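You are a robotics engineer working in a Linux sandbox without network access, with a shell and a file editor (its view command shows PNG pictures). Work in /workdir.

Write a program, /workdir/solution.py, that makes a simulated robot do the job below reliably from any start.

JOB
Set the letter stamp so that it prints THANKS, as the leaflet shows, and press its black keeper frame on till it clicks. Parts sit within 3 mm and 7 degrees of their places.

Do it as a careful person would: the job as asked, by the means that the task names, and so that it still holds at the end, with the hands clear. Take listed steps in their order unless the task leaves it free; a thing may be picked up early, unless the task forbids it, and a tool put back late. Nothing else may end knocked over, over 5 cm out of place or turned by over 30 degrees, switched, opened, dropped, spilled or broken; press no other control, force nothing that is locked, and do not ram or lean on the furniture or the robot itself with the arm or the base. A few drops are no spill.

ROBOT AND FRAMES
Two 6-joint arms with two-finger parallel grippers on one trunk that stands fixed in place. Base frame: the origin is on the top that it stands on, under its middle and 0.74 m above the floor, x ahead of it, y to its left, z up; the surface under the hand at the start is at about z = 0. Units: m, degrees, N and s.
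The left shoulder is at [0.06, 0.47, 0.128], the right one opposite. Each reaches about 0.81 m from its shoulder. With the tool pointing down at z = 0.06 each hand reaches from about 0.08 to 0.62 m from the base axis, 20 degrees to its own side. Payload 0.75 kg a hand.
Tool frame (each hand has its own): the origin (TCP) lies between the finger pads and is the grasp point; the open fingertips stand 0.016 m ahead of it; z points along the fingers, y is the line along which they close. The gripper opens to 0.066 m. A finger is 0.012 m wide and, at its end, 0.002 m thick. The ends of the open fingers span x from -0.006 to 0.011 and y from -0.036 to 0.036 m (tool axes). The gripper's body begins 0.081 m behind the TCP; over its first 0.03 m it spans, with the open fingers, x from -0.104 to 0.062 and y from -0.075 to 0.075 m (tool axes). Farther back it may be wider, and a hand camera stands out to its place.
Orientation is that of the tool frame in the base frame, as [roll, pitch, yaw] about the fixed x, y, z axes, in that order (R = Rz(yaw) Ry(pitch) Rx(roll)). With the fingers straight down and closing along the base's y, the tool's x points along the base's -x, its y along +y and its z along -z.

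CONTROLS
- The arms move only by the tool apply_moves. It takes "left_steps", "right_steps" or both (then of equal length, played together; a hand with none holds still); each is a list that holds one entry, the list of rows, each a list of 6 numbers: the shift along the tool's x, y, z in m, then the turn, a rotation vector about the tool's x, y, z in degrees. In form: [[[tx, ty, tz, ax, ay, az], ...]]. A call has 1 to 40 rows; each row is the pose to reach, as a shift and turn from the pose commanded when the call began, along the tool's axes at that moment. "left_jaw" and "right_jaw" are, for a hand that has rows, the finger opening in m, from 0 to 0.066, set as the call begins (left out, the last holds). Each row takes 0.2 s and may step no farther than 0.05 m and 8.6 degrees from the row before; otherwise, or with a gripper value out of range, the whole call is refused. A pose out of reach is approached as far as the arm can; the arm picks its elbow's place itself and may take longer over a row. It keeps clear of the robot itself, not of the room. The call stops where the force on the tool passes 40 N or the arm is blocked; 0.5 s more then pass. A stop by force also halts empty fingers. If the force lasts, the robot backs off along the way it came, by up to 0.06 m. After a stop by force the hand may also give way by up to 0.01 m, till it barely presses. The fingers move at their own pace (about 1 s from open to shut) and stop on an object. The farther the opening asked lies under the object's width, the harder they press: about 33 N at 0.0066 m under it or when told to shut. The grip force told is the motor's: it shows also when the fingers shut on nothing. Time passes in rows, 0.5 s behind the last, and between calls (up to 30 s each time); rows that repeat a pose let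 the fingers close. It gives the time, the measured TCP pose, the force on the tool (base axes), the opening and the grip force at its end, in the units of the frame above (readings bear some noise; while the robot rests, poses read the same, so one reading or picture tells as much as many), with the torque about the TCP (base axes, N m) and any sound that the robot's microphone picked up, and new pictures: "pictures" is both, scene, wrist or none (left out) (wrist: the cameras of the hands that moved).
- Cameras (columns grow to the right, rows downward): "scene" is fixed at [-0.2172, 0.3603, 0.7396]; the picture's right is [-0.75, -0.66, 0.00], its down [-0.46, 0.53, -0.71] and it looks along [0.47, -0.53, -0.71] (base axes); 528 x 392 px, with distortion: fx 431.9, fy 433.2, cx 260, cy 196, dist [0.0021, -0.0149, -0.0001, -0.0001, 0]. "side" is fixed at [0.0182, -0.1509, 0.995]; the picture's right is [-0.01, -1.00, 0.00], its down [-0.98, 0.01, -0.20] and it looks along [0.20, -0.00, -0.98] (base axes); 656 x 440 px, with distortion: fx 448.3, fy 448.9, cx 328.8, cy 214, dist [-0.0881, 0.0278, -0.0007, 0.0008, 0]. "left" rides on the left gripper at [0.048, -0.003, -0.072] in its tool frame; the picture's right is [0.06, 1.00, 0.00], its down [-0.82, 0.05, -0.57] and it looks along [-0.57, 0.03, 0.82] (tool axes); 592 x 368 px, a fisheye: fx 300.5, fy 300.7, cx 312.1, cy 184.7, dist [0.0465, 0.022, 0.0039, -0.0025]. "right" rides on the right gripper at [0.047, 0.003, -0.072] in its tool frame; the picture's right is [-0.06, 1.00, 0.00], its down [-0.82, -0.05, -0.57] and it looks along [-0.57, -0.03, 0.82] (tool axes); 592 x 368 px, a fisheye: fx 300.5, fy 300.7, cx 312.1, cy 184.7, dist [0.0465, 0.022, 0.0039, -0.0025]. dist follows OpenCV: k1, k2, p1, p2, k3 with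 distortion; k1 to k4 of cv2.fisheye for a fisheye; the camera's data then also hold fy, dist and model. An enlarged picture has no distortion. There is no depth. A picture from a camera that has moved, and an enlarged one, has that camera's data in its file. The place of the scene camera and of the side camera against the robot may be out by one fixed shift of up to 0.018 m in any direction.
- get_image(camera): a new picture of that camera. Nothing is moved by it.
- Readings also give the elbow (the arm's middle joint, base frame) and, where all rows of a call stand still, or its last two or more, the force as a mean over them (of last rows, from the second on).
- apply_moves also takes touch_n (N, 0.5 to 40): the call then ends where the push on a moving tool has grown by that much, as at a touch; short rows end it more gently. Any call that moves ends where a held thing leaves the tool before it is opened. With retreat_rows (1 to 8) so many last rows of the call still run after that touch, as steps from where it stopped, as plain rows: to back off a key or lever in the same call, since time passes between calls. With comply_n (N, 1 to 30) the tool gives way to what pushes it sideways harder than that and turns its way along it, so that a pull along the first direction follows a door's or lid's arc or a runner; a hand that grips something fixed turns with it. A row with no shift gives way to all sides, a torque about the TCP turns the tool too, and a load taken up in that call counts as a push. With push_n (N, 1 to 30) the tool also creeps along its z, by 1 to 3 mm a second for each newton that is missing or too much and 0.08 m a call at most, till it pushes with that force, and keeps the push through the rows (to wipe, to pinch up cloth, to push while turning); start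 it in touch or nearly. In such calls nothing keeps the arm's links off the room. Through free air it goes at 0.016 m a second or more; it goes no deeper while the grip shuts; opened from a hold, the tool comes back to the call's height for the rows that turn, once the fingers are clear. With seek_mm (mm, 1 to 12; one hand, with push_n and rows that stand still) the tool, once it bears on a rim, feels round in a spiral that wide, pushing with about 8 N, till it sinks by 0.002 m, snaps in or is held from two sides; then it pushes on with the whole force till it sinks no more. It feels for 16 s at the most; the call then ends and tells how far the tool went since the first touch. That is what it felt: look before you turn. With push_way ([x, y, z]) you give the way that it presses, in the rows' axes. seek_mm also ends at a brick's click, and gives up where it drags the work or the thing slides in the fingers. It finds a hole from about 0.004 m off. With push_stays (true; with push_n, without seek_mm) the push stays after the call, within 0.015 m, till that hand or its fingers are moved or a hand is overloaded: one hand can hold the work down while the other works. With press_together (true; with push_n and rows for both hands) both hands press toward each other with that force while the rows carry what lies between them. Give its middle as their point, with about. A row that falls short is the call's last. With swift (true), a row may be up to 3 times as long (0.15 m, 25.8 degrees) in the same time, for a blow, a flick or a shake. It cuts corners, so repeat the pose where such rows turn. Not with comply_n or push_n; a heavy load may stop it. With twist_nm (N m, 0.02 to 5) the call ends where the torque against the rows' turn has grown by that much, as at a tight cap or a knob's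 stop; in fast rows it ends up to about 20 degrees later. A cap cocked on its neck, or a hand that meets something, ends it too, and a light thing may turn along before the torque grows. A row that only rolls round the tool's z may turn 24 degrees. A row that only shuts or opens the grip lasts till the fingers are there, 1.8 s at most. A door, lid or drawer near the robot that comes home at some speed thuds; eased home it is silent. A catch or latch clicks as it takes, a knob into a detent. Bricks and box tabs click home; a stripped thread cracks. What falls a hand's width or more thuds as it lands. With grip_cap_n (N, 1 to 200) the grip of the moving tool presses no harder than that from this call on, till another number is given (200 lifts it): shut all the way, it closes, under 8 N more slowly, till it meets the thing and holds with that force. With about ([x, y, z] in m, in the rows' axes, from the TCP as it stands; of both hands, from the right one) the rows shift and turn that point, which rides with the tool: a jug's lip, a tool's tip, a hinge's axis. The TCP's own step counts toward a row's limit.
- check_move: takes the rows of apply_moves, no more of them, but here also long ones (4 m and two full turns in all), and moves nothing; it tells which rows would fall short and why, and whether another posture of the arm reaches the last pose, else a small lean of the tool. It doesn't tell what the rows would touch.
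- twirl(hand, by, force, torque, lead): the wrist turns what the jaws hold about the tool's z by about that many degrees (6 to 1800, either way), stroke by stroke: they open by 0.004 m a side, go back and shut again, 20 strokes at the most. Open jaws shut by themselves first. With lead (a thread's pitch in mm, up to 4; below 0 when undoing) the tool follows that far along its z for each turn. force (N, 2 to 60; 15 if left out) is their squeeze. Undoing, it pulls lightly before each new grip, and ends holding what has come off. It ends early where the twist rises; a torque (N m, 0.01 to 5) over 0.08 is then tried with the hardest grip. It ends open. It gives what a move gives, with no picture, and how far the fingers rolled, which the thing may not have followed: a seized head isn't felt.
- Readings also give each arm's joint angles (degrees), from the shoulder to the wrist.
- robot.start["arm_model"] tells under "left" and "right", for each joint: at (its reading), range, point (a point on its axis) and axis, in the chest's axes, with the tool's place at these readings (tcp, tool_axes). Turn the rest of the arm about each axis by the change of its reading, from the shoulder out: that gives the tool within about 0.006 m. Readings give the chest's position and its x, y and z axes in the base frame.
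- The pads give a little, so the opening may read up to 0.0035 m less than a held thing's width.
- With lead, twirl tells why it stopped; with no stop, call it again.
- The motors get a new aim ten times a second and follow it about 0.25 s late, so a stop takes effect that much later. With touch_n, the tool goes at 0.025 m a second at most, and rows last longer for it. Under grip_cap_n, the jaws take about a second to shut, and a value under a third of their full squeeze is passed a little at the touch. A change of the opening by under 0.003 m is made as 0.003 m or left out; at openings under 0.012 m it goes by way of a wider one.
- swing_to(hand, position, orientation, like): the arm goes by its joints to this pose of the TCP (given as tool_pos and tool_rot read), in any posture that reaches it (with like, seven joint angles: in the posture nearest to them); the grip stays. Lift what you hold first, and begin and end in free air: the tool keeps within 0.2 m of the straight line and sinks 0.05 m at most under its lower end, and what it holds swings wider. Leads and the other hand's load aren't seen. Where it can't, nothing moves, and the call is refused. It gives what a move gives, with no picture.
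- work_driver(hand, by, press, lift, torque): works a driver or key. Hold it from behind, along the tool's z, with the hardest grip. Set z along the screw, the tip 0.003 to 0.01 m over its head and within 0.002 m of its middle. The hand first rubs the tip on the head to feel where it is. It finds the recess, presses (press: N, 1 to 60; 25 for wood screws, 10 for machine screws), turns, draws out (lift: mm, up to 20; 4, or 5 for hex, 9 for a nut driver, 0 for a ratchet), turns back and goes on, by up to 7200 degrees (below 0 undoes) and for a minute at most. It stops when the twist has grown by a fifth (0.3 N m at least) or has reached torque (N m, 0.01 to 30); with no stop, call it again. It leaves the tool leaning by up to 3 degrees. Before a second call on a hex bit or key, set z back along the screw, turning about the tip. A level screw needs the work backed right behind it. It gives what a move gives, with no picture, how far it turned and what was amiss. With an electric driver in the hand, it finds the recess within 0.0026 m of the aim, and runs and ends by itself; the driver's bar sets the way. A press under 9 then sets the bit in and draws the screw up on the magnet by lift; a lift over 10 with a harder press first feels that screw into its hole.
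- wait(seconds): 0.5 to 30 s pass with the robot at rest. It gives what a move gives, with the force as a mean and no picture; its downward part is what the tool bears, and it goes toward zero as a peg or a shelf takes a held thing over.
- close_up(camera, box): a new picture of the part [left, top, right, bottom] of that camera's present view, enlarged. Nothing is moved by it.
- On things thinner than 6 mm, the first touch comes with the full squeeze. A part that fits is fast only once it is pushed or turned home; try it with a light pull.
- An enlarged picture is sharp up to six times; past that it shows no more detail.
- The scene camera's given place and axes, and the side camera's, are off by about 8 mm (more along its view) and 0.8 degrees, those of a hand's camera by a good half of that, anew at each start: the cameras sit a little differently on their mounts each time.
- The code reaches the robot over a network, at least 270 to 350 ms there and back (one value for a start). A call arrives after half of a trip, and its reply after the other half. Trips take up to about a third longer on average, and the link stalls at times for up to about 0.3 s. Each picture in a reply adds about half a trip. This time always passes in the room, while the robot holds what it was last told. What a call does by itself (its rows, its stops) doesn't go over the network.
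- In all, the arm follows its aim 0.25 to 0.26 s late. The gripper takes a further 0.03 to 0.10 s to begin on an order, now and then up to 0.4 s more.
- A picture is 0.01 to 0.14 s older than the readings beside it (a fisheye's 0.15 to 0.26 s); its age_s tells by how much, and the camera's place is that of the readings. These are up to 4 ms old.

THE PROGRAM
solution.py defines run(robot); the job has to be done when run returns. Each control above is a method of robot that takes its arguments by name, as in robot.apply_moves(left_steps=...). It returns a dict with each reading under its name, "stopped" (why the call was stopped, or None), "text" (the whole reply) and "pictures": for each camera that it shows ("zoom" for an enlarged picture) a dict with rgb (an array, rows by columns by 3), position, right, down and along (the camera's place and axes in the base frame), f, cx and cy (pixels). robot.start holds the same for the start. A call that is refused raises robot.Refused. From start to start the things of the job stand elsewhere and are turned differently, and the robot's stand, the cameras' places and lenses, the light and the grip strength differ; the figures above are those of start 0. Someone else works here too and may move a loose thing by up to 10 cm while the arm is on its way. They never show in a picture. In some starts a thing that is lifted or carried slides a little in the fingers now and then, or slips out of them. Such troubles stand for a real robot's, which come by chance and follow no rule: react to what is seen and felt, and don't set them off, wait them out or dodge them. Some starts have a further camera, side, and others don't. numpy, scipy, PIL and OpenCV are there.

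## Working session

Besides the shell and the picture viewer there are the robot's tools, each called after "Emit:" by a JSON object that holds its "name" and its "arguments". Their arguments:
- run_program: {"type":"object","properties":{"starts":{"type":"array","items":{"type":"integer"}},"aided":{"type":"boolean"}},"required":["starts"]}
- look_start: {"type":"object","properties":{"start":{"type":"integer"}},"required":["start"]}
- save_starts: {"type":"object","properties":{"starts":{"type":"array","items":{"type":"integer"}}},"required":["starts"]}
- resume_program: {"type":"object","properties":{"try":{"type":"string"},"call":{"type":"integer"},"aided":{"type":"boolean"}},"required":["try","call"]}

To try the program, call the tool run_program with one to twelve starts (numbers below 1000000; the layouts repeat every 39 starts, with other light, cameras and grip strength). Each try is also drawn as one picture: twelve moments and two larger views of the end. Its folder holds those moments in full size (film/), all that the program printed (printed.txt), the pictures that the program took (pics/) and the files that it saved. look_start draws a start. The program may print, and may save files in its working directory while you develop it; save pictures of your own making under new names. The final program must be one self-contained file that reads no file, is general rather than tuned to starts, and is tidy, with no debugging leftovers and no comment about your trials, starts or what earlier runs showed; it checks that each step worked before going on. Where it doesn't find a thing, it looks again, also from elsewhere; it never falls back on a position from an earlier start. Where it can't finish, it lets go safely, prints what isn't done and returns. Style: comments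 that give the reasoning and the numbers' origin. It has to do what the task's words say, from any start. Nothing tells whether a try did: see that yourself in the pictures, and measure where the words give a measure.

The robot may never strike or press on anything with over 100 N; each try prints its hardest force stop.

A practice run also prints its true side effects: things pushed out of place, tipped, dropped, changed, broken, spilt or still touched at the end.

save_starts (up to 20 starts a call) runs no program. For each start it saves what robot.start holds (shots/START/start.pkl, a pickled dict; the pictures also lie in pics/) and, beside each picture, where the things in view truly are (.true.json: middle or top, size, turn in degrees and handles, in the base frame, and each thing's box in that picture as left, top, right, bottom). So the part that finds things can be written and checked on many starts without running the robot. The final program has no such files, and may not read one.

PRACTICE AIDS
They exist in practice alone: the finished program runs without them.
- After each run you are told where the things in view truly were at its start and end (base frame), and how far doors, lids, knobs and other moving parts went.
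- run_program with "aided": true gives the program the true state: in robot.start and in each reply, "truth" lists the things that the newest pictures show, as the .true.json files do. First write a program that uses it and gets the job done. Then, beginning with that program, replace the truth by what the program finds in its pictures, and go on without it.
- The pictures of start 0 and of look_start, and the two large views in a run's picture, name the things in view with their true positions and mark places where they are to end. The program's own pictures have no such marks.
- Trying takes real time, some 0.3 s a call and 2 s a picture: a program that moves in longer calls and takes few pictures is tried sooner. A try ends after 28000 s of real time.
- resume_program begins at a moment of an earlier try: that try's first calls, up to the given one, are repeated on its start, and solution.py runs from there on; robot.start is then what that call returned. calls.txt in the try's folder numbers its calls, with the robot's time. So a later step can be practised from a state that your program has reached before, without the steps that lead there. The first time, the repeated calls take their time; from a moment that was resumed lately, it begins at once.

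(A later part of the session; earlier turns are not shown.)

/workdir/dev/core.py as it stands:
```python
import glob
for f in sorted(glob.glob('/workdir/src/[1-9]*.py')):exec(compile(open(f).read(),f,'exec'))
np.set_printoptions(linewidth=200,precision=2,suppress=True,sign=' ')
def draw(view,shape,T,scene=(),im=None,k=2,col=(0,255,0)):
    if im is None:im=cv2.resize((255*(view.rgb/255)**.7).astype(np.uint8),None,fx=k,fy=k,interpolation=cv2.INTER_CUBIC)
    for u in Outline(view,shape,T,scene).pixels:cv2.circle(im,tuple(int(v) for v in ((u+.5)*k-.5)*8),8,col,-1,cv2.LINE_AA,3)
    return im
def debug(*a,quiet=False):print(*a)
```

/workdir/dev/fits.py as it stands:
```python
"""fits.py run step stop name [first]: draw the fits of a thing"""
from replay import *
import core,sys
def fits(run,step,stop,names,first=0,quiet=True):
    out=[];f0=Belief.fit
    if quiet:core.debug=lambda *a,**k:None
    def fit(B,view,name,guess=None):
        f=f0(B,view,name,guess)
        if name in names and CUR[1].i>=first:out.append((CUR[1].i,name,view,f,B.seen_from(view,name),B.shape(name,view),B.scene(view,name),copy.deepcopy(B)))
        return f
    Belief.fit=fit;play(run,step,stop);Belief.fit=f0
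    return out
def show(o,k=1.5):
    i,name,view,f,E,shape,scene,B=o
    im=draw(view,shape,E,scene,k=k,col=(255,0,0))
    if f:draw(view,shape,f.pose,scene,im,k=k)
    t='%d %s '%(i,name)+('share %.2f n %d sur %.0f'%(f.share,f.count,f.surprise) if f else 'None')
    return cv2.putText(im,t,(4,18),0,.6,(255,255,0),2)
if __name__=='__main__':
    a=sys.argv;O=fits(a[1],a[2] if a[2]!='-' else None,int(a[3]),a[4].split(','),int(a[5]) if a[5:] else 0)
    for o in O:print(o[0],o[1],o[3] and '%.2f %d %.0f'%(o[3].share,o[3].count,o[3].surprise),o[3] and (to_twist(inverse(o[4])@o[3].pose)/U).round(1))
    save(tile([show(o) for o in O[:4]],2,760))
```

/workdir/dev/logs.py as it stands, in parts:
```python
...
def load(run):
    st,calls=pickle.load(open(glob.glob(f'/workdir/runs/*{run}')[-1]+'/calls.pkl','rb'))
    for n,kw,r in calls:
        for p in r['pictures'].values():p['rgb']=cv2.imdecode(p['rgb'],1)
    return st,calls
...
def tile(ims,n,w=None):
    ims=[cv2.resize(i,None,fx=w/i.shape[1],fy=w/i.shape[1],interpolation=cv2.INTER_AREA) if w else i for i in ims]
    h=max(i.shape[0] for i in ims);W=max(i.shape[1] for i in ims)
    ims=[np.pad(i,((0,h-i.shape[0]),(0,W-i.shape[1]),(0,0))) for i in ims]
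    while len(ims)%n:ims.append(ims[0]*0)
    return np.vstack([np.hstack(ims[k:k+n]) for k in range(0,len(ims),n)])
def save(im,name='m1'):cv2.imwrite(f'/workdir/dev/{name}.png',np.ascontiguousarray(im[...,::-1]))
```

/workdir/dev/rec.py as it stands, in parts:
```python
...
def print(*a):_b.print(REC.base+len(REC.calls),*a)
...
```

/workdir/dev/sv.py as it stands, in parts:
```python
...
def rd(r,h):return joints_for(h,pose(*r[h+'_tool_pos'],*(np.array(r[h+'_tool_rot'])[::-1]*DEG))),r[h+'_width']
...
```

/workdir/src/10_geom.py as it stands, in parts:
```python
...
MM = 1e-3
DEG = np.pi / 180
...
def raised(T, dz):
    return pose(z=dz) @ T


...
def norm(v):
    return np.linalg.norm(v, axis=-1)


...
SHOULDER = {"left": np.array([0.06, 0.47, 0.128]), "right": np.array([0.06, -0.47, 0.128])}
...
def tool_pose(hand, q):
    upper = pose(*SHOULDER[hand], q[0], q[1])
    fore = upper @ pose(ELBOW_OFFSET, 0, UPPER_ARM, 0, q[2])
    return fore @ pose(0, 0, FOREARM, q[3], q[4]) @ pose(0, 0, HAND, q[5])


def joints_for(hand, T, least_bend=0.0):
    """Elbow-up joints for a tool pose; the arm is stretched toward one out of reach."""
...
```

```bash
cd /workdir; l(){ awk -v a=$2 -v b=$3 '$1>=a && $1<=b' runs/$1/log.txt | tr '\n' ';' | tr -s ' '; echo; echo; }; l 017_start57 120 240; l 017_start63 185 265; l 017_start69 160 190; l 017_start78 205 250; l 017_start74 140 220;  l 017_start75 55 88; l 017_start75 145 178
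```

```text
121 after True [-0.1 0.5 0.1 0.6 0. 0.1];121 K right 0.8 ;129 hold 0.93 0;134 hold 0.93 1;134 miss 1.0;135 entered [ 0.2 -2.2 8.5 -0.4 -0.4 0.4];136 nudged [-0. -2.7 8.4 -0.5 -0.3 0.3];139 K right 0.6 ;142 hold 0.93 0;148 hold 0.93 0;148 miss 1.5;154 hold 0.93 2;154 miss 0.8;155 entered [ 0.9 -0.2 3.6 -0.1 -0.7 0.1];156 down [ 1. 0.2 -0.1 -0. -0.7 0.2];160 after True [ 0.2 -0.6 -0.2 -1.5 -0.5 0.4];160 S right 0.3 ;170 hold 0.96 0;174 hold 0.93 4;174 miss 0.7;175 entered [ 1.4 -0.4 5.8 -0.1 -0.9 0.3];176 down [ 1.4 0.3 1. 0.1 -0.9 0.2];180 after True [ 0.2 -0. -0.4 -0.1 -0.5 0.1];180 keeper right 2.6 ;191 hold 0.91 0;197 hold 0.86 0;197 miss 0.5;198 entered [-0.5 0.8 18.2 0.2 0.1 0.5];199 nudged [-0.6 0.9 18.1 0.2 0.2 0.4];202 keeper right 1.9 ;205 hold 0.92 0;208 hold 0.84 0;208 miss 0.9;209 entered [-1.1 0.1 15.7 0.2 -0.3 0.3];210 down [-1. 0.2 12.9 0.3 -0.3 0.1];214 after False [ 0. -0. 0. -0. -0. 0.];216 bar keeper [ 0.1125 -0.2875 0.0399] 7.9;216 keeper right 3.0 ;224 hold 1.00 4;230 hold 0.89 0;230 miss 1.0;231 entered [-0.4 0.3 13.8 -0.3 -0.2 0.1];232 down [ 0.3 0.6 9.3 -0.1 -0.4 0.2];236 after True [ 0.3 0. 1.4 0.2 0.4 -0. ];

185 after True [ 0.1 -0.5 0.2 -1. 0.2 0.3];185 keeper right 0.0 ;194 hold 0.97 4;200 hold 0.94 0;200 miss 0.1;201 entered [-0.8 -1.3 19.3 -0. 0. -0.2];202 nudged [-0.8 -1.4 19.3 -0.1 0.1 -0.2];205 keeper right 1.0 ;209 hold 0.92 0;215 hold 0.93 0;215 miss 0.5;216 entered [ 0.8 1. 17.1 0.4 0. -0.4];217 nudged [ 0.3 -0.3 14.1 0.1 0.2 -0.4];219 down [ 0.6 1.6 10.6 0.5 0.1 -0.5];223 after False [ 0. 0. 0. -0. -0. -0.];223 keeper right 1.1 ;233 hold 0.97 0;239 hold 0.95 0;239 miss 2.4;245 hold 0.92 0;245 miss 3.0;251 hold 0.96 0;251 miss 0.5;252 entered [ 0.2 0.9 16.2 -0.2 0.1 -0.1];253 down [-0.3 0.3 6.8 -0.1 0.1 -0. ];257 after True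 [-0.8 0.2 1.1 -0.6 -0.7 0. ];265 press 5 [0.5, 1.1, 7.9] -4.9;

170 hold 0.96 0;176 hold 0.87 0;176 miss 0.6;177 entered [ 0.3 -0.2 17. -0.2 -0.2 0.2];178 nudged [-1.5 1.4 10.8 0.4 0.3 0.1];180 down [-0.4 0.5 6.8 0.1 0.1 0.1];184 after True [ 0.5 0. 1.5 0.5 0.3 -0.1];

207 after True [-0.1 0.5 -0.2 0.8 0.9 -0.3];207 keeper right 1.0 ;216 hold 0.90 4;222 hold 0.97 0;222 miss 0.6;223 entered [-0.1 -0.9 17.9 -0.3 0.1 -0. ];224 nudged [-0.1 -0.8 17.7 -0.4 0. -0. ];227 keeper right 1.0 ;230 hold 0.95 1;236 hold 0.92 0;236 miss 0.8;237 entered [ 0.5 0.4 13.7 -0.2 0. -0.1];238 down [ 0.5 -0.3 1.6 -0.4 -0.1 -0.1];242 after True [ 0.2 -0.4 1.3 -0.4 -0.5 -0.1];250 press 5 [0.9, 3.5, 11.9] -5.2;

142 after True [ 0.3 0. -0.5 -0. 0.2 -0.2];142 K right 1.6 ;152 hold 0.73 2;152 slide [-3.4 -0.3 3.8 -2. -1.9 -1.5];156 hold 0.76 8;156 miss 1.1;157 entered [ 3.4 -0.2 12.3 0.2 -2. -0.2];158 nudged [ 3.7 -0.3 12.2 0.2 -2.3 -0.3];161 K right 3.5 [ 0.15 -0.05];164 hold 0.72 1;164 slide [ 1.8 0.7 -1.6 1.8 -0.3 1.9];169 K left 0.0 ;181 hold 0.90 0;187 hold 0.90 0;187 miss 1.5;192 hold 0.95 0;192 miss 0.6;193 entered [-0.1 -0.5 5.9 -0. 0. 0. ];194 down [-0.3 -0.7 1.7 -0. 0. 0. ];198 after True [ 0. -0.1 -0.2 -0.1 -0.2 0.1];198 S right 1.3 ;208 hold 0.88 0;214 hold 0.93 1;214 miss 0.8;215 entered [-2.7 -0.5 9.3 -0.1 0.8 0.1];216 nudged [-3. -0.7 9.4 -0.3 0.9 -0.1];219 S right 3.7 [ 0.15 -0.05];

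60 hold 0.86 0;66 hold 0.70 0;66 slide [-0.9 0.1 0.3 0.1 2.7 -0.4];66 miss 1.5;69 hold 0.94 3;69 miss 0.5;70 entered [ 1.1 0.5 7.9 -0.1 -1.4 -0.2];71 nudged [ 1.3 1.1 7.8 0.3 -1.7 -0.2];74 H right 2.0 ;77 hold 0.92 4;82 hold 0.71 0;82 slide [-0.7 0. 0.2 0. 1.9 -0.3];82 miss 0.5;83 entered [-0.8 -0.4 5. 0.1 2. -0.4];84 down [-0.6 -0.7 0.2 0.1 2. -0.4];88 after True [ 0.4 -0.1 -0.7 0.6 -1.6 -0.1];88 A left 5.4 [ 0.15 -0.05];

145 after True [ 0.2 -0.6 0. -1. -0.6 0.1];145 K right 4.2 ;154 hold 0.80 2;158 hold 0.94 2;158 miss 0.9;159 entered [ 1.4 0.2 8.1 -0.3 -1.5 -0.2];160 nudged [ 1. 0.7 8. 0. -1.3 -0.3];163 K right 2.9 ;166 hold 0.86 0;172 hold 0.94 2;172 miss 0.8;173 entered [ 0.9 0.3 5.3 0. -0.9 -0.3];174 down [ 0.3 -0.3 0.2 0. -0.7 0.1];178 after True [-0.2 0.6 0. 1.3 0.8 -0.2];178 S left 8.0 [ 0.15 -0.05];
```

```bash
cd /workdir/dev && cat > /tmp/a.py <<'E'
import sys;sys.path.insert(0,'/workdir/dev')
from fits import *
ims=[]
for run,step,stop,first,names in (('017_start74','K',157,145,['K']),('017_start75','H',71,60,['H'])):
    O=fits(run,step,stop,names,first);print([(o[0],round(o[3].share,2)) for o in O]);ims+=[show(o,1) for o in O[-4:]]
save(tile(ims,4,380))
E
python3 /tmp/a.py
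```

```text
[(145, 0.88), (152, 0.73), (152, 0.73), (152, 0.78), (156, 0.76), (156, 0.76)]
[(60, 0.86), (60, 0.86), (66, 0.7), (66, 0.7), (66, 0.77), (69, 0.94), (69, 0.94)]
```

View /workdir/dev/m1.png

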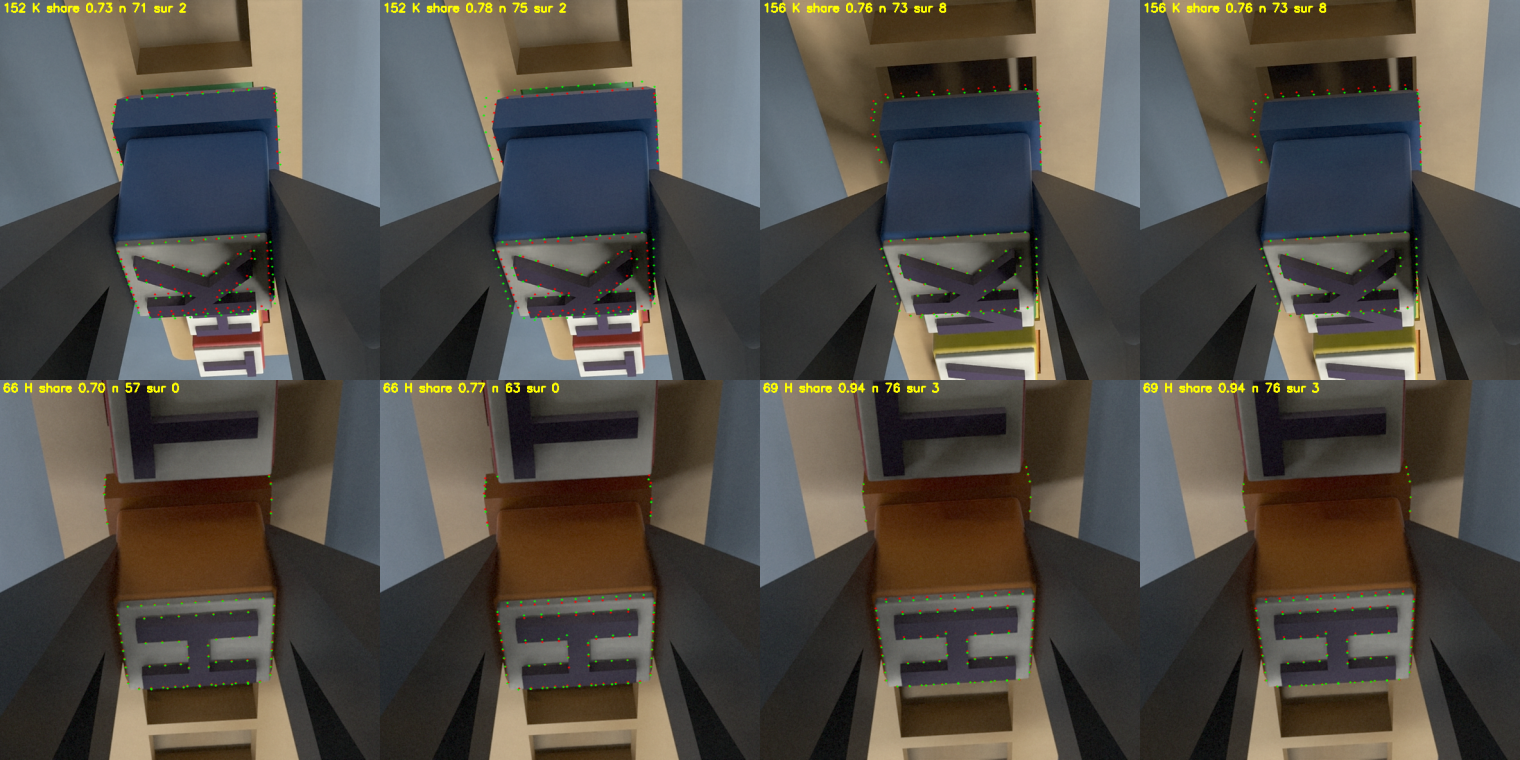

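```bash
cd /workdir/dev && cat > /tmp/a.py <<'E'
import sys;sys.path.insert(0,'/workdir/dev')
from replay import *
rows=[]
for run in sorted(glob.glob('/workdir/runs/017_*')):
    st,calls=pickle.load(open(run+'/calls.pkl','rb'))
    for l in open(run+'/log.txt'):
        w=l.split()
        if len(w)>1 and w[1]=='entered':
            i=int(w[0]);k=calls[i-1][1];h='left' if 'left_steps' in k else 'right'
            q1,q0,qb=rd(calls[i-1][2],h)[0],rd(calls[i-3][2],h)[0],rd(calls[i-4][2],h)[0]
            T0=tool_pose(h,q0);dz=norm(np.array(k[h+'_steps'][0][-1][:3]));want=joints_for(h,raised(T0,-dz))-q0
            d=(tool_pose(h,q1)-T0)[:3,3]/MM;z=float(l.replace('[',' ').replace(']',' ').split()[4])
            rad=(T0[:2,3]-SHOULDER[h][:2]);rad/=norm(rad)
            if z<6.5 or 13<z<16:rows.append('%s %3d el %3.0f want %s got %s rad %.1f tan %.1f dz %.1f/%.1f creep %.2f'%(run[-2:],i,q0[2]/DEG,(want/DEG)[[1,2,4]].round(2),((q1-q0)/DEG).round(2),d[:2]@rad,d[:2]@[rad[1],-rad[0]],d[2],-dz/MM,abs(q0-qb).max()/DEG))
print('\n'.join(rows[::2]))
E
python3 /tmp/a.py
```

```text
57  46 el 143 want [ 1.66  0.81 -2.32] got [-0.01  1.74  0.83  0.22 -2.47 -1.  ] rad 0.0 tan 0.4 dz -10.1/-9.6 creep 0.03
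57  87 el 139 want [ 1.17  0.68 -1.8 ] got [ 0.09  1.11  0.67  0.23 -1.76 -0.57] rad 0.1 tan -0.4 dz -7.3/-7.6 creep 0.02
57 155 el 137 want [ 1.21  0.79 -1.99] got [ 0.22  1.12  1.03  0.05 -2.45 -0.08] rad 0.1 tan -0.6 dz -9.2/-8.4 creep 0.04
57 209 el 138 want [ 1.43  0.82 -2.2 ] got [ 0.08  0.74  1.09  0.2  -2.39 -0.63] rad -0.2 tan -0.3 dz -8.1/-9.4 creep 0.07
63  57 el 102 want [ 0.86  0.77 -1.63] got [ 0.02  0.99  0.9  -0.07 -1.8  -0.  ] rad -0.4 tan -0.0 dz -11.1/-9.6 creep 0.07
63 109 el  50 want [ 0.33  1.23 -1.56] got [ 0.01  0.62  0.44 -0.04 -1.26 -0.  ] rad 1.8 tan 0.0 dz -8.3/-9.6 creep 0.09
63 180 el  89 want [ 0.62  0.64 -1.26] got [ 0.03  0.65  0.43 -0.01 -1.08  0.07] rad 0.5 tan -0.3 dz -7.2/-8.0 creep 0.04
69  65 el  99 want [ 0.75  0.65 -1.38] got [-0.04  0.67  0.82  0.19 -1.48 -0.27] rad -0.6 tan 0.3 dz -8.7/-8.5 creep 0.10
69 106 el 108 want [ 0.68  0.53 -1.18] got [ 0.03  0.59  0.41  0.06 -1.09 -0.05] rad 0.4 tan 0.1 dz -5.8/-6.9 creep 0.03
69 154 el 109 want [ 0.81  0.67 -1.48] got [-0.04  0.82  0.66  0.05 -1.47 -0.03] rad 0.0 tan 0.3 dz -8.3/-8.3 creep 0.05
74  93 el 128 want [ 1.1  0.8 -1.9] got [-0.07  0.97  0.91  0.11 -1.93 -0.14] rad -0.4 tan 0.1 dz -8.8/-9.0 creep 0.11
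74 137 el 120 want [ 0.85  0.64 -1.49] got [ 0.01  0.82  0.56 -0.05 -1.46  0.05] rad 0.5 tan 0.0 dz -7.1/-7.6 creep 0.07
74 242 el 109 want [ 0.79  0.64 -1.43] got [-0.04  0.61  0.54  0.04 -1.37  0.03] rad 0.7 tan 0.2 dz -6.4/-8.0 creep 0.07
75  44 el 138 want [ 1.13  0.76 -1.88] got [ 0.04  0.78  0.96  0.41 -2.12 -0.62] rad 0.1 tan -1.0 dz -7.3/-7.9 creep 0.04
75 119 el 141 want [ 1.01  0.59 -1.55] got [ 0.02  0.82  0.43  0.11 -1.43 -0.03] rad 0.8 tan 0.4 dz -5.2/-6.4 creep 0.02
75 173 el 144 want [ 1.25  0.59 -1.72] got [ 0.02  1.13  0.48  0.3  -1.52 -0.35] rad 0.3 tan -0.0 dz -6.1/-7.0 creep 0.08
75 231 el 141 want [ 1.63  0.97 -2.53] got [-0.09  1.88  0.86  0.23 -2.72 -0.76] rad 0.9 tan 0.8 dz -11.0/-10.3 creep 0.08
78  98 el 119 want [ 0.83  0.67 -1.5 ] got [ 0.05  0.95  0.4  -0.05 -1.35 -0.12] rad 1.0 tan 0.1 dz -7.3/-7.8 creep 0.08
78 159 el 118 want [ 0.76  0.59 -1.35] got [ 0.02  0.75  0.57  0.02 -1.13  0.01] rad -0.6 tan 0.0 dz -6.9/-7.1 creep 0.07
78 202 el 112 want [ 0.81  0.64 -1.41] got [-0.02  1.06  0.3   0.1  -1.02 -0.24] rad 0.4 tan 0.2 dz -8.0/-8.0 creep 0.04
```

```bash
cd /workdir && ls && ls dev src && wc -l src/* && cat dev/mk.sh && cat src/70_job.py
```

```text
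__pycache__
dev
pics
runs
shots
solution.py
src
start0
dev:
an4.py
an5.py
an6.py
base.py
c1.py
c2.py
cmpfit.py
core.py
cov.py
d1.py
e1.py
e2.py
e3.py
e4.py
fing.py
fing2.py
fitlog
fits.py
lay.py
lay.txt
let.py
lm.py
logs.py
lstat.py
m1.png
m2.png
m_block.py
m_block2.py
m_mount.py
map.py
meas.py
mk.sh
mont.py
patches.pkl
pics.py
pl.py
plot.py
reach.py
rec.py
refit.py
replay.py
sv.py
svall.py
t.py
t2.py
truth.py

src:
10_geom.py
20_shapes.py
30_sight.py
40_belief.py
50_search.py
60_room.py
65_arm.py
68_plan.py
70_job.py
  121 src/10_geom.py
  156 src/20_shapes.py
  150 src/30_sight.py
  135 src/40_belief.py
  172 src/50_search.py
  118 src/60_room.py
  161 src/65_arm.py
   89 src/68_plan.py
  430 src/70_job.py
 1532 total
#!/bin/sh
# development build: mk.sh [run step] restores the program's state before that step (for resume_program)
cd /workdir; cat src/[1-9]*.py dev/rec.py > solution.py
[ -n "$1" ] && echo "RESUME=('$1','$2')" >> solution.py && python3 -c "
import pickle;print('resume at call',pickle.load(open('runs/$1/states.pkl','rb'))['$2'][1])"
python3 -m py_compile solution.py


# ---------------------------------------------------------------- the job

class Unfinished(Exception):
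    """The job can't be carried on."""


# Hand poses (x, y, lean in degrees) for the survey. The fingers leave a strip 0.11 m wide of each
# picture clear, so the strips lie 0.08 m apart; the hands lean to see the middle, which is far from both.
SURVEY = {"left": [(0.29, 0.07, -14), (0.21, 0.10, -3), (0.32, 0.15, 6), (0.22, 0.20, 15), (0.30, 0.29, 15)],
          "right": [(0.29, -0.35, 15), (0.23, -0.27, 15), (0.32, -0.19, 15), (0.21, -0.13, 10), (0.32, -0.09, -2), (0.22, -0.05, -12)]}
WIDE_OPEN = 0.066


def looking_down(hand, x, y, lean=0.0, z=0.25):
    return pose(x, y, z, -np.sign(SHOULDER[hand][1]) * 90 * DEG, lean * DEG) @ DOWN


def strip_of(T):
    """The y of the clear strip that a hand camera sees from the tool pose T."""
    camera = T @ CAMERA["right"]
    ray = camera[:3, :3] @ [0, -0.4, 1]
    return camera[1, 3] - ray[1] / ray[2] * camera[2, 3]


PARKING = {"left": looking_down("left", 0.30, 0.38), "right": looking_down("right", 0.32, -0.38)}


def levelled(T, z):
    return pose(T[0, 3], T[1, 3], z, yaw_of(T))


def nearest(poses, T):
    return min(poses, key=lambda other: norm(to_twist(inverse(T) @ other) * [10, 10, 10, 1, 1, 1]))


class Job:
    def __init__(self, robot):
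        self.robot, self.belief = robot, Belief()
        self.arms = {hand: Arm(robot, self.belief, hand) for hand in HANDS}
        self.clutter = np.zeros(TABLE.grid.shape[:2], np.float32)
        self.to_do = ["survey", *WORD, "keeper", "click"]

    def obstacles(self, *without):
        return Obstacles(self.belief, self.clutter, without)

    # ---- finding things

    def survey(self):
        views = []
        for hand in ("left", "right"):
            arm = self.arms[hand]
            for place in SURVEY[hand]:
                arm.travel([looking_down(hand, *place)], WIDE_OPEN)
                views.append(arm.look())
            if hand == "left":
                arm.travel([PARKING[hand]])
        self.read_survey(views)

    def read_survey(self, views):
        belief = self.belief
        for _ in range(2):      # the second time round, the arms' errors are known from the start
            belief.start_over()
            for view in views:
                belief.moved(view.hand, view.joints, view.width)
                belief.observe(view, view.hand)
                self.note_letters(view)
        for name in ("mount", "keeper"):
            self.note_bar(views, name)
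        for arm in self.arms.values():
            arm.read(arm.reply)
        self.clutter = survey_clutter(belief, views)

    def note_letters(self, view, wanted=None):
        """Follow up the loose blocks in a view; gives their letters. One that is far from its place has been moved."""
        belief, noted = self.belief, []
        for likeness, letter, seen in find_letters(belief, view):
            T = belief.camera(view) @ seen
            if letter in noted or belief.carrier(letter) or self.clutter[TABLE.index(T[:3, 3])] > TALL_CLUTTER:
                continue
            known = letter in belief.things
            if known and letter in SAME_UPSIDE_DOWN and T[:3, 0] @ belief.pose(letter)[:3, 0] < 0:
                seen = seen @ pose(yaw=np.pi)
            if not known or belief.bearing(view, letter, seen).surprise > belief.TOO_SURPRISING:
                taken = any(norm(belief.pose(other)[:2, 3] - T[:2, 3]) < 0.015 for other in belief.things if other != letter)
                if likeness < (SURE if taken else MAYBE if letter == wanted else SURE if known else LIKELY):
                    continue
                if known:debug("moved", letter, T[:2, 3].round(3), "%.2f" % likeness)
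                self.found(letter, belief.camera(view) @ seen, spread_of(60, 0.1, 0.1, 10))
            belief.absorb(view, letter, belief.bearing(view, letter, seen))
            noted.append(letter)
        return noted

    def note_bar(self, views, name):
        """Look for the mount or the keeper in some views; gives whether it is there."""
        belief, T = self.belief, find_bar(self.belief, views, name)
        if T is None:
            return False
        if name in belief.things:
            T = nearest([T, T @ pose(yaw=np.pi)], belief.pose(name))
        self.found(name, T, spread_of(6, 0.3, 0.1, 2) if name == "mount" else spread_of(6, 6, 3, 2))
        if not any([belief.observe(view, name, least=0.45) for view in views]):
            return False
        T = belief.pose(name)
        for bottom in (0, KEEPER_REST):      # its height shows poorly from above, but there are few that it can lie at
            if name == "keeper" and abs(T[2, 3] - bottom) < 6 * MM and lean_of(T) < 4 * DEG:
                self.found(name, levelled(T, bottom), spread_of(4, 0.3, 0.1, 1))
                for view in views:
                    belief.observe(view, name)
        debug("bar", name, T[:3, 3].round(4), "%.1f" % (lean_of(T) / DEG), quiet=abs(T[2, 3] - KEEPER_REST * (name == "keeper")) < 3 * MM)
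        return True

    def found(self, name, T, spread):
        self.belief.place(name, T, spread)
        self.clutter[(grown(heights_of(self.belief, [name]), 0.03) > 0) & (self.clutter <= LOW_CLUTTER)] = 0

    def search(self, name):
        """Look for a thing from the survey's places, those near where it was first, then from others between them."""
        was = self.belief.pose(name)[:3, 3] if name in self.belief.things else np.zeros(3)
        views = []
        for shift in ((0, 0, 0), (0.03, 0.04, -0.03)):
            places = [(hand, pose(*np.multiply(shift, [1, -np.sign(place[1]), 1])) @ looking_down(hand, *place))
                      for hand in HANDS for place in SURVEY[hand]]
            for hand, T in sorted(places, key=lambda p: (p[0] != ("left" if was[1] > 0.05 else "right"), abs(strip_of(p[1]) - was[1]))):
                arm = self.call_up(hand)
                self.travel(arm, T, None if arm.held else WIDE_OPEN)
                views.append(arm.look())
                if name in self.note_letters(views[-1], name) or name in ("mount", "keeper") and self.note_bar(views, name):
                    return
        raise Unfinished(f"{name} can't be found")

    def locate(self, arm, name):
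        """Fit a thing that should lie under the hand."""
        belief, view = self.belief, arm.look()
        before = belief.pose(name)
        self.note_letters(view)
        if norm(belief.pose(name)[:2, 3] - before[:2, 3]) > 0.015:
            raise Setback(f"{name} has been moved")
        if not belief.observe(view, name) or name in WORD and not shows_letter(view, belief.seen_from(view, name), name):
            raise Lost(name)

    # ---- carrying things

    def travel(self, arm, goal, jaw=None):
        carried = [hand_points(max(round(arm.width, 3), jaw or 0))]
        for name in arm.held:
            carried += [apply(inverse(arm.pose) @ self.belief.pose(name), corners) for corners in SHAPES[name].corners]
        corners = self.obstacles().route(arm.hand, arm.pose, goal, np.vstack(carried))
        if corners is None:
            raise Setback("no clear way")
        arm.travel(corners, jaw)

    def call_up(self, hand):
        """The arm of that hand, with the other one out of its way."""
        for other in self.arms.values():
            if other.hand != hand and norm(other.pose[:3, 3] - PARKING[other.hand][:3, 3]) > 0.05:
                self.travel(other, PARKING[other.hand])
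        return self.arms[hand]

    def pick_up(self, arm, name, grasp):
        belief = self.belief
        self.travel(arm, at_height(belief.pose(name) @ grasp.pose, TRAVEL_HEIGHT), grasp.width + SPARE)
        self.locate(arm, name)
        goal = belief.pose(name) @ grasp.pose
        arm.settle(goal, goal[2, 3] + 0.025, PAD, 1.2 * MM)
        if arm.pose[2, 3] > goal[2, 3] + 5 * MM:
            raise Setback(f"the fingers came down on something over {name}")
        arm.grip(0)
        if not -4 * MM < arm.width - grasp.width < 2 * MM:
            closed = arm.width
            arm.grip(grasp.width + SPARE)
            raise Setback(f"the fingers closed to {closed / MM:.0f} mm on {name}")
        # Closing, the fingers draw the thing to their middle and square it.
        in_hand = inverse(grasp.pose)
        in_hand[[0, 2], 3] = (inverse(arm.pose) @ belief.pose(name))[[0, 2], 3]
        belief.place(name, arm.pose @ in_hand, spread_of(1.5, 1.5, 2.5, 1.5), arm.hand)
        arm.grasp = grasp
        arm.rise(0.02)

    def check_hold(self, arm, name):
        """Find how a thing sits in the fingers; gives the hand's view."""
        belief, view = self.belief, arm.look()
        if arm.width < arm.grasp.width - 4 * MM:
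            raise Lost(name)
        closer = arm.look_closer(view, name)
        belief.loosen(name, spread_of(0.3, 0.3, 0.7, 0.3))
        fit = belief.fit(closer, name); debug("hold", fit and "%.2f %.0f" % (fit.share, fit.surprise), quiet=fit and fit.share > .8 and fit.surprise < 15)
        if not belief.observe(closer, name, least=0.75):
            before = belief.pose(name)
            belief.loosen(name, spread_of(3, 4, 8, 2))
            if not belief.observe(closer, name, least=0.55):
                raise Askew(name)
            slide = to_twist(inverse(before) @ belief.pose(name))
            debug("slide", (slide / [MM, MM, MM, DEG, DEG, DEG]).round(1))
            if norm(slide[:2]) > 4 * MM or norm(slide[3:]) > 4 * DEG:      # enough to call for another posture
                raise Setback(f"{name} has slid in the fingers")
        return view

    def hold_on(self, arm, name):
        """The tool's pose in the frame of the thing that it holds."""
        return inverse(self.belief.pose(name)) @ arm.pose

    def tool_for(self, arm, name, target):
        return target @ self.hold_on(arm, name)

    def set_down(self, arm, name, stop):
        self.travel(arm, at_height(self.tool_for(arm, name, stop), TRAVEL_HEIGHT))
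        self.note_letters(self.check_hold(arm, name))
        if not lies_free(self.obstacles(name), name, stop):
            raise Setback(f"something lies where {name} was to be set down")
        self.let_go(arm, name, stop)

    def let_go(self, arm, name, stop):
        goal = raised(self.tool_for(arm, name, stop), overhang(self.hold_on(arm, name)))
        arm.settle(raised(goal, 4 * MM), goal[2, 3] + 0.035, PAD, 3 * MM)
        arm.rise(goal[2, 3] - arm.pose[2, 3] - 0.5 * MM)
        arm.grip(arm.grasp.width + SPARE)
        self.belief.place(name, levelled(self.belief.pose(name), 0), spread_of(4, 0.1, 0.1, 4))
        arm.rise(0.03)

    # ---- putting the stamp together

    def offset(self, name, seat):
        """The twist from a seat (mount's frame) to the thing that belongs there."""
        return to_twist(inverse(self.belief.pose("mount") @ seat) @ self.belief.pose(name))

    def line_up(self, arm, name, seat, height):
        """Bring a held thing to a height right over its seat, seeing both in one picture."""
        belief = self.belief

        def goal():
            return self.tool_for(arm, name, raised(belief.pose("mount") @ seat, height))

        def look():
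            if not belief.observe(self.check_hold(arm, name), "mount", least=0.5):
                raise Lost("mount")

        over = at_height(goal(), TRAVEL_HEIGHT)
        if name == "keeper":      # from straight above, it hides the mount
            beside = [pose(*belief.pose("mount")[:3, 1] * side) @ over for side in (-0.055, 0.055)]
            over = min(beside, key=lambda T: self.obstacles().strain(arm.hand, T, arm.grasp.width))
        self.travel(arm, over)
        look()
        for _ in range(3):
            point = (inverse(arm.pose) @ belief.pose(name))[:3, 3]
            arm.settle(goal(), goal()[2, 3] + 0.025, point, 0.7 * MM)
            look()
            debug("miss %.1f" % (arm.miss(goal(), point) / MM), quiet=True)
            if arm.miss(goal(), point) < 1.1 * MM:      # the foot's chamfer takes up 1.8 mm
                return

    def seat(self, arm, name, seat):
        # Heights over the seat: clear of it, and 4.5 mm past where the thing could catch.
        clear, entered = np.array((25.5, 14.5) if name == "keeper" else (12.5, 4.5)) * MM
        self.line_up(arm, name, seat, clear)
        arm.rise(entered - self.offset(name, seat)[2], step=0.003)
        debug("entered", (self.offset(name, seat) / [MM, MM, MM, DEG, DEG, DEG]).round(1), quiet=True)
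        if self.offset(name, seat)[2] > entered + 2 * MM:
            arm.press(3, 6)      # more than the joints' friction, too little to harm
            caught = self.offset(name, seat)[2] > entered + 2 * MM
            debug("nudged", (self.offset(name, seat) / [MM, MM, MM, DEG, DEG, DEG]).round(1))
            arm.press(0)
            if caught:
                arm.rise(0.02)
                self.belief.loosen("mount", spread_of(3, 0, 0, 2))
                raise Setback(f"{name} did not go in")
        arm.rise(overhang(self.hold_on(arm, name)) - entered, step=0.003)
        debug("down", (self.offset(name, seat) / [MM, MM, MM, DEG, DEG, DEG]).round(1), quiet=True)
        arm.grip(arm.grasp.width + SPARE)
        self.belief.loosen("mount", spread_of(1.5, 0, 0, 1))
        self.belief.place(name, self.belief.pose("mount") @ seat, spread_of(0.5, 3, 3, 1), "mount")
        arm.rise(0.03)

    def check_seated(self, arm, name):
        """Look whether a thing that was let go on the mount sits in its place; if not, it counts as loose."""
        belief, view = self.belief, arm.look()
        if not belief.observe(view, "mount", least=0.5):
            raise Lost("mount")
        seat = nearest(seats_of(np.eye(4), name), inverse(belief.pose("mount")) @ belief.pose(name))
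        closer = arm.look_closer(view, name)
        seen = belief.observe(closer, name)
        off = self.offset(name, seat)
        debug("after", seen, (off / [MM, MM, MM, DEG, DEG, DEG]).round(1), quiet=seen and abs(off[2]) < 2 * MM)
        # Caught on a pocket's rim, a block stands 9 mm high or leans by 20 degrees and more.
        if seen and off[2] < 4 * MM and norm(off[3:]) < 6 * DEG:
            return belief.place(name, belief.pose("mount") @ seat, spread_of(0.2, 0.2, 0.2, 0.2), "mount")
        belief.place(name, raised(belief.pose("mount") @ seat, 5 * MM), spread_of(3, 6, 10, 5))
        if not belief.observe(closer, name):
            raise Lost(name)
        raise Setback(f"{name} does not sit right")

    def next_leg(self, name):
        belief, obstacles, hand = self.belief, self.obstacles(name), self.belief.carrier(name)
        if hand is None:
            grasps = strained(obstacles, belief.pose(name), GRASPS[name])
        else:
            grasps = [self.arms[hand].grasp._replace(cost=0, pose=self.hold_on(self.arms[hand], name))]
        leg = plan_carry(obstacles, name, grasps, seats_of(belief.pose("mount"), name))
        return best_leg(obstacles, grasps, free_stops(obstacles, name)) if hand and leg is NO_WAY else leg

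    def fit(self, name):
        """Carry a thing to its seat, from wherever it is by now."""
        belief, arm = self.belief, None
        while belief.carrier(name) != "mount":
            leg = self.next_leg(name)
            if leg is NO_WAY:
                raise Unfinished(f"there is no way to bring {name} to its place")
            debug(name, leg.grasp.hand, "%.1f" % leg.cost, "" if leg.target[2, 3] > 5 * MM else leg.target[:2, 3], quiet=leg.cost < 2)
            seat, arm = inverse(belief.pose("mount")) @ leg.target, self.call_up(leg.grasp.hand)
            if not arm.held:
                self.pick_up(arm, name, leg.grasp)
            if leg.target[2, 3] > 5 * MM:
                self.seat(arm, name, seat)
            else:
                self.set_down(arm, name, leg.target)
        self.check_seated(arm or self.hover_over(name), name)

    def hover_over(self, name):
        """An arm, brought to where it has a good view of a thing."""
        T = self.belief.pose(name)
        grasps = strained(self.obstacles(name), raised(T, 0.03), GRASPS[name])
        if not grasps:
            raise Unfinished(f"{name} is out of reach")
        arm = self.call_up(grasps[0].hand)
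        self.travel(arm, raised(T @ grasps[0].pose, 0.03), grasps[0].width + SPARE)
        return arm

    def choose_direction(self):
        """The mount is the same from both ends, so the word begins at the end that is easier on the arms."""
        def cost(mount):
            return sum(min(20, plan_carry(obstacles, name, grasps, seats_of(mount, name)).cost) for name, obstacles, grasps in letters)
        letters = [(name, self.obstacles(name), strained(self.obstacles(name), self.belief.pose(name), GRASPS[name])) for name in WORD]
        mount = self.belief.pose("mount")
        self.found("mount", min([mount, mount @ pose(yaw=np.pi)], key=cost), spread_of(3, 0.3, 0.1, 1))

    def clicked(self):
        return any(word in arm.heard for arm in self.arms.values() for word in ("snap", "click"))

    def click(self):
        """Press on the keeper, a little harder each time, till it is heard to snap."""
        belief = self.belief
        for presses in PRESSES:
            for press in [] if self.clicked() else strained(self.obstacles(), belief.pose("mount"), presses)[:1]:
                arm = self.call_up(press.hand)
                self.travel(arm, raised(belief.pose("mount") @ press.pose, 0.03), press.width + SPARE)
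                if not belief.observe(arm.look(), "mount", least=0.5):
                    raise Lost("mount")
                goal = belief.pose("mount") @ press.pose
                arm.settle(goal, goal[2, 3] + 0.025, PAD, 1.2 * MM)
                arm.rise(goal[2, 3] - arm.pose[2, 3] - 5 * MM, step=0.003)
                force = 5
                # Push fits take up to 30 N; the reading includes friction, and the robot stops at 40 N.
                while arm.press(force - 2, force) < 33 and force < 50 and not self.clicked():
                    debug("press", force, arm.reply[arm.hand + "_ft_force"], "%.1f" % ((arm.pose[2, 3] - goal[2, 3]) / MM), quiet=True)
                    force += 4
                debug("pressed", press.hand, press.pose[0, 3].round(3), force, arm.reply[arm.hand + "_ft_force"])
                arm.press(*np.linspace(force, 0, 4))
                arm.rise(0.04)
        if not self.clicked():
            raise Unfinished("the keeper would not click")

    # ---- the whole

    def recover(self, why):
        belief = self.belief
        for arm in self.arms.values():
            for name in arm.held:
                arm.grip(0)
                if arm.width < arm.grasp.width - 4 * MM:
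                    belief.place(name, levelled(belief.pose(name), 0), spread_of(30, 0.1, 0.1, 30))
                    why = Lost(name)
                elif isinstance(why, Askew):
                    self.put_away(arm, name)
        if isinstance(why, Lost):
            self.search(why.name)

    def put_away(self, arm, name):
        """Set a held thing down on any free spot."""
        obstacles, grasp = self.obstacles(name), arm.grasp._replace(pose=self.hold_on(arm, name))
        leg = best_leg(obstacles, [grasp], free_stops(obstacles, name))
        if leg is NO_WAY:
            raise Unfinished(f"there is nowhere to set {name} down")
        self.travel(arm, at_height(leg.target @ grasp.pose, TRAVEL_HEIGHT))
        self.let_go(arm, name, leg.target)

    def do(self, step):
        if step == "survey":
            self.survey()
            for name in [*WORD, "keeper", "mount"]:
                if name not in self.belief.things:
                    self.search(name)
            self.choose_direction()
        elif step == "click":
            self.click()
        else:
            self.fit(step)

    def work(self):
        why, setbacks = None, 0
        while self.to_do:
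            try:
                if why:
                    self.recover(why)
                self.do(self.to_do[0])
                self.to_do.pop(0)
                why, setbacks = None, 0
            except Setback as setback:
                print(f"{self.to_do[0]}: {setback}")
                why, setbacks = setback, setbacks + 1
                if setbacks > 12:
                    raise Unfinished(f"{self.to_do[0]} went wrong too often")

    def finish(self):
        for arm in self.arms.values():
            with suppress(Setback, Unfinished):
                for name in arm.held:
                    self.put_away(arm, name)
            with suppress(Setback):
                self.travel(arm, PARKING[arm.hand])


def run(robot):
    job = Job(robot)
    try:
        job.work()
        print("The stamp is set and its keeper has clicked.")
    except Unfinished as why:
        print(f"Stopped, as {why}. Not done: {', '.join(job.to_do)}.")
    job.finish()
```

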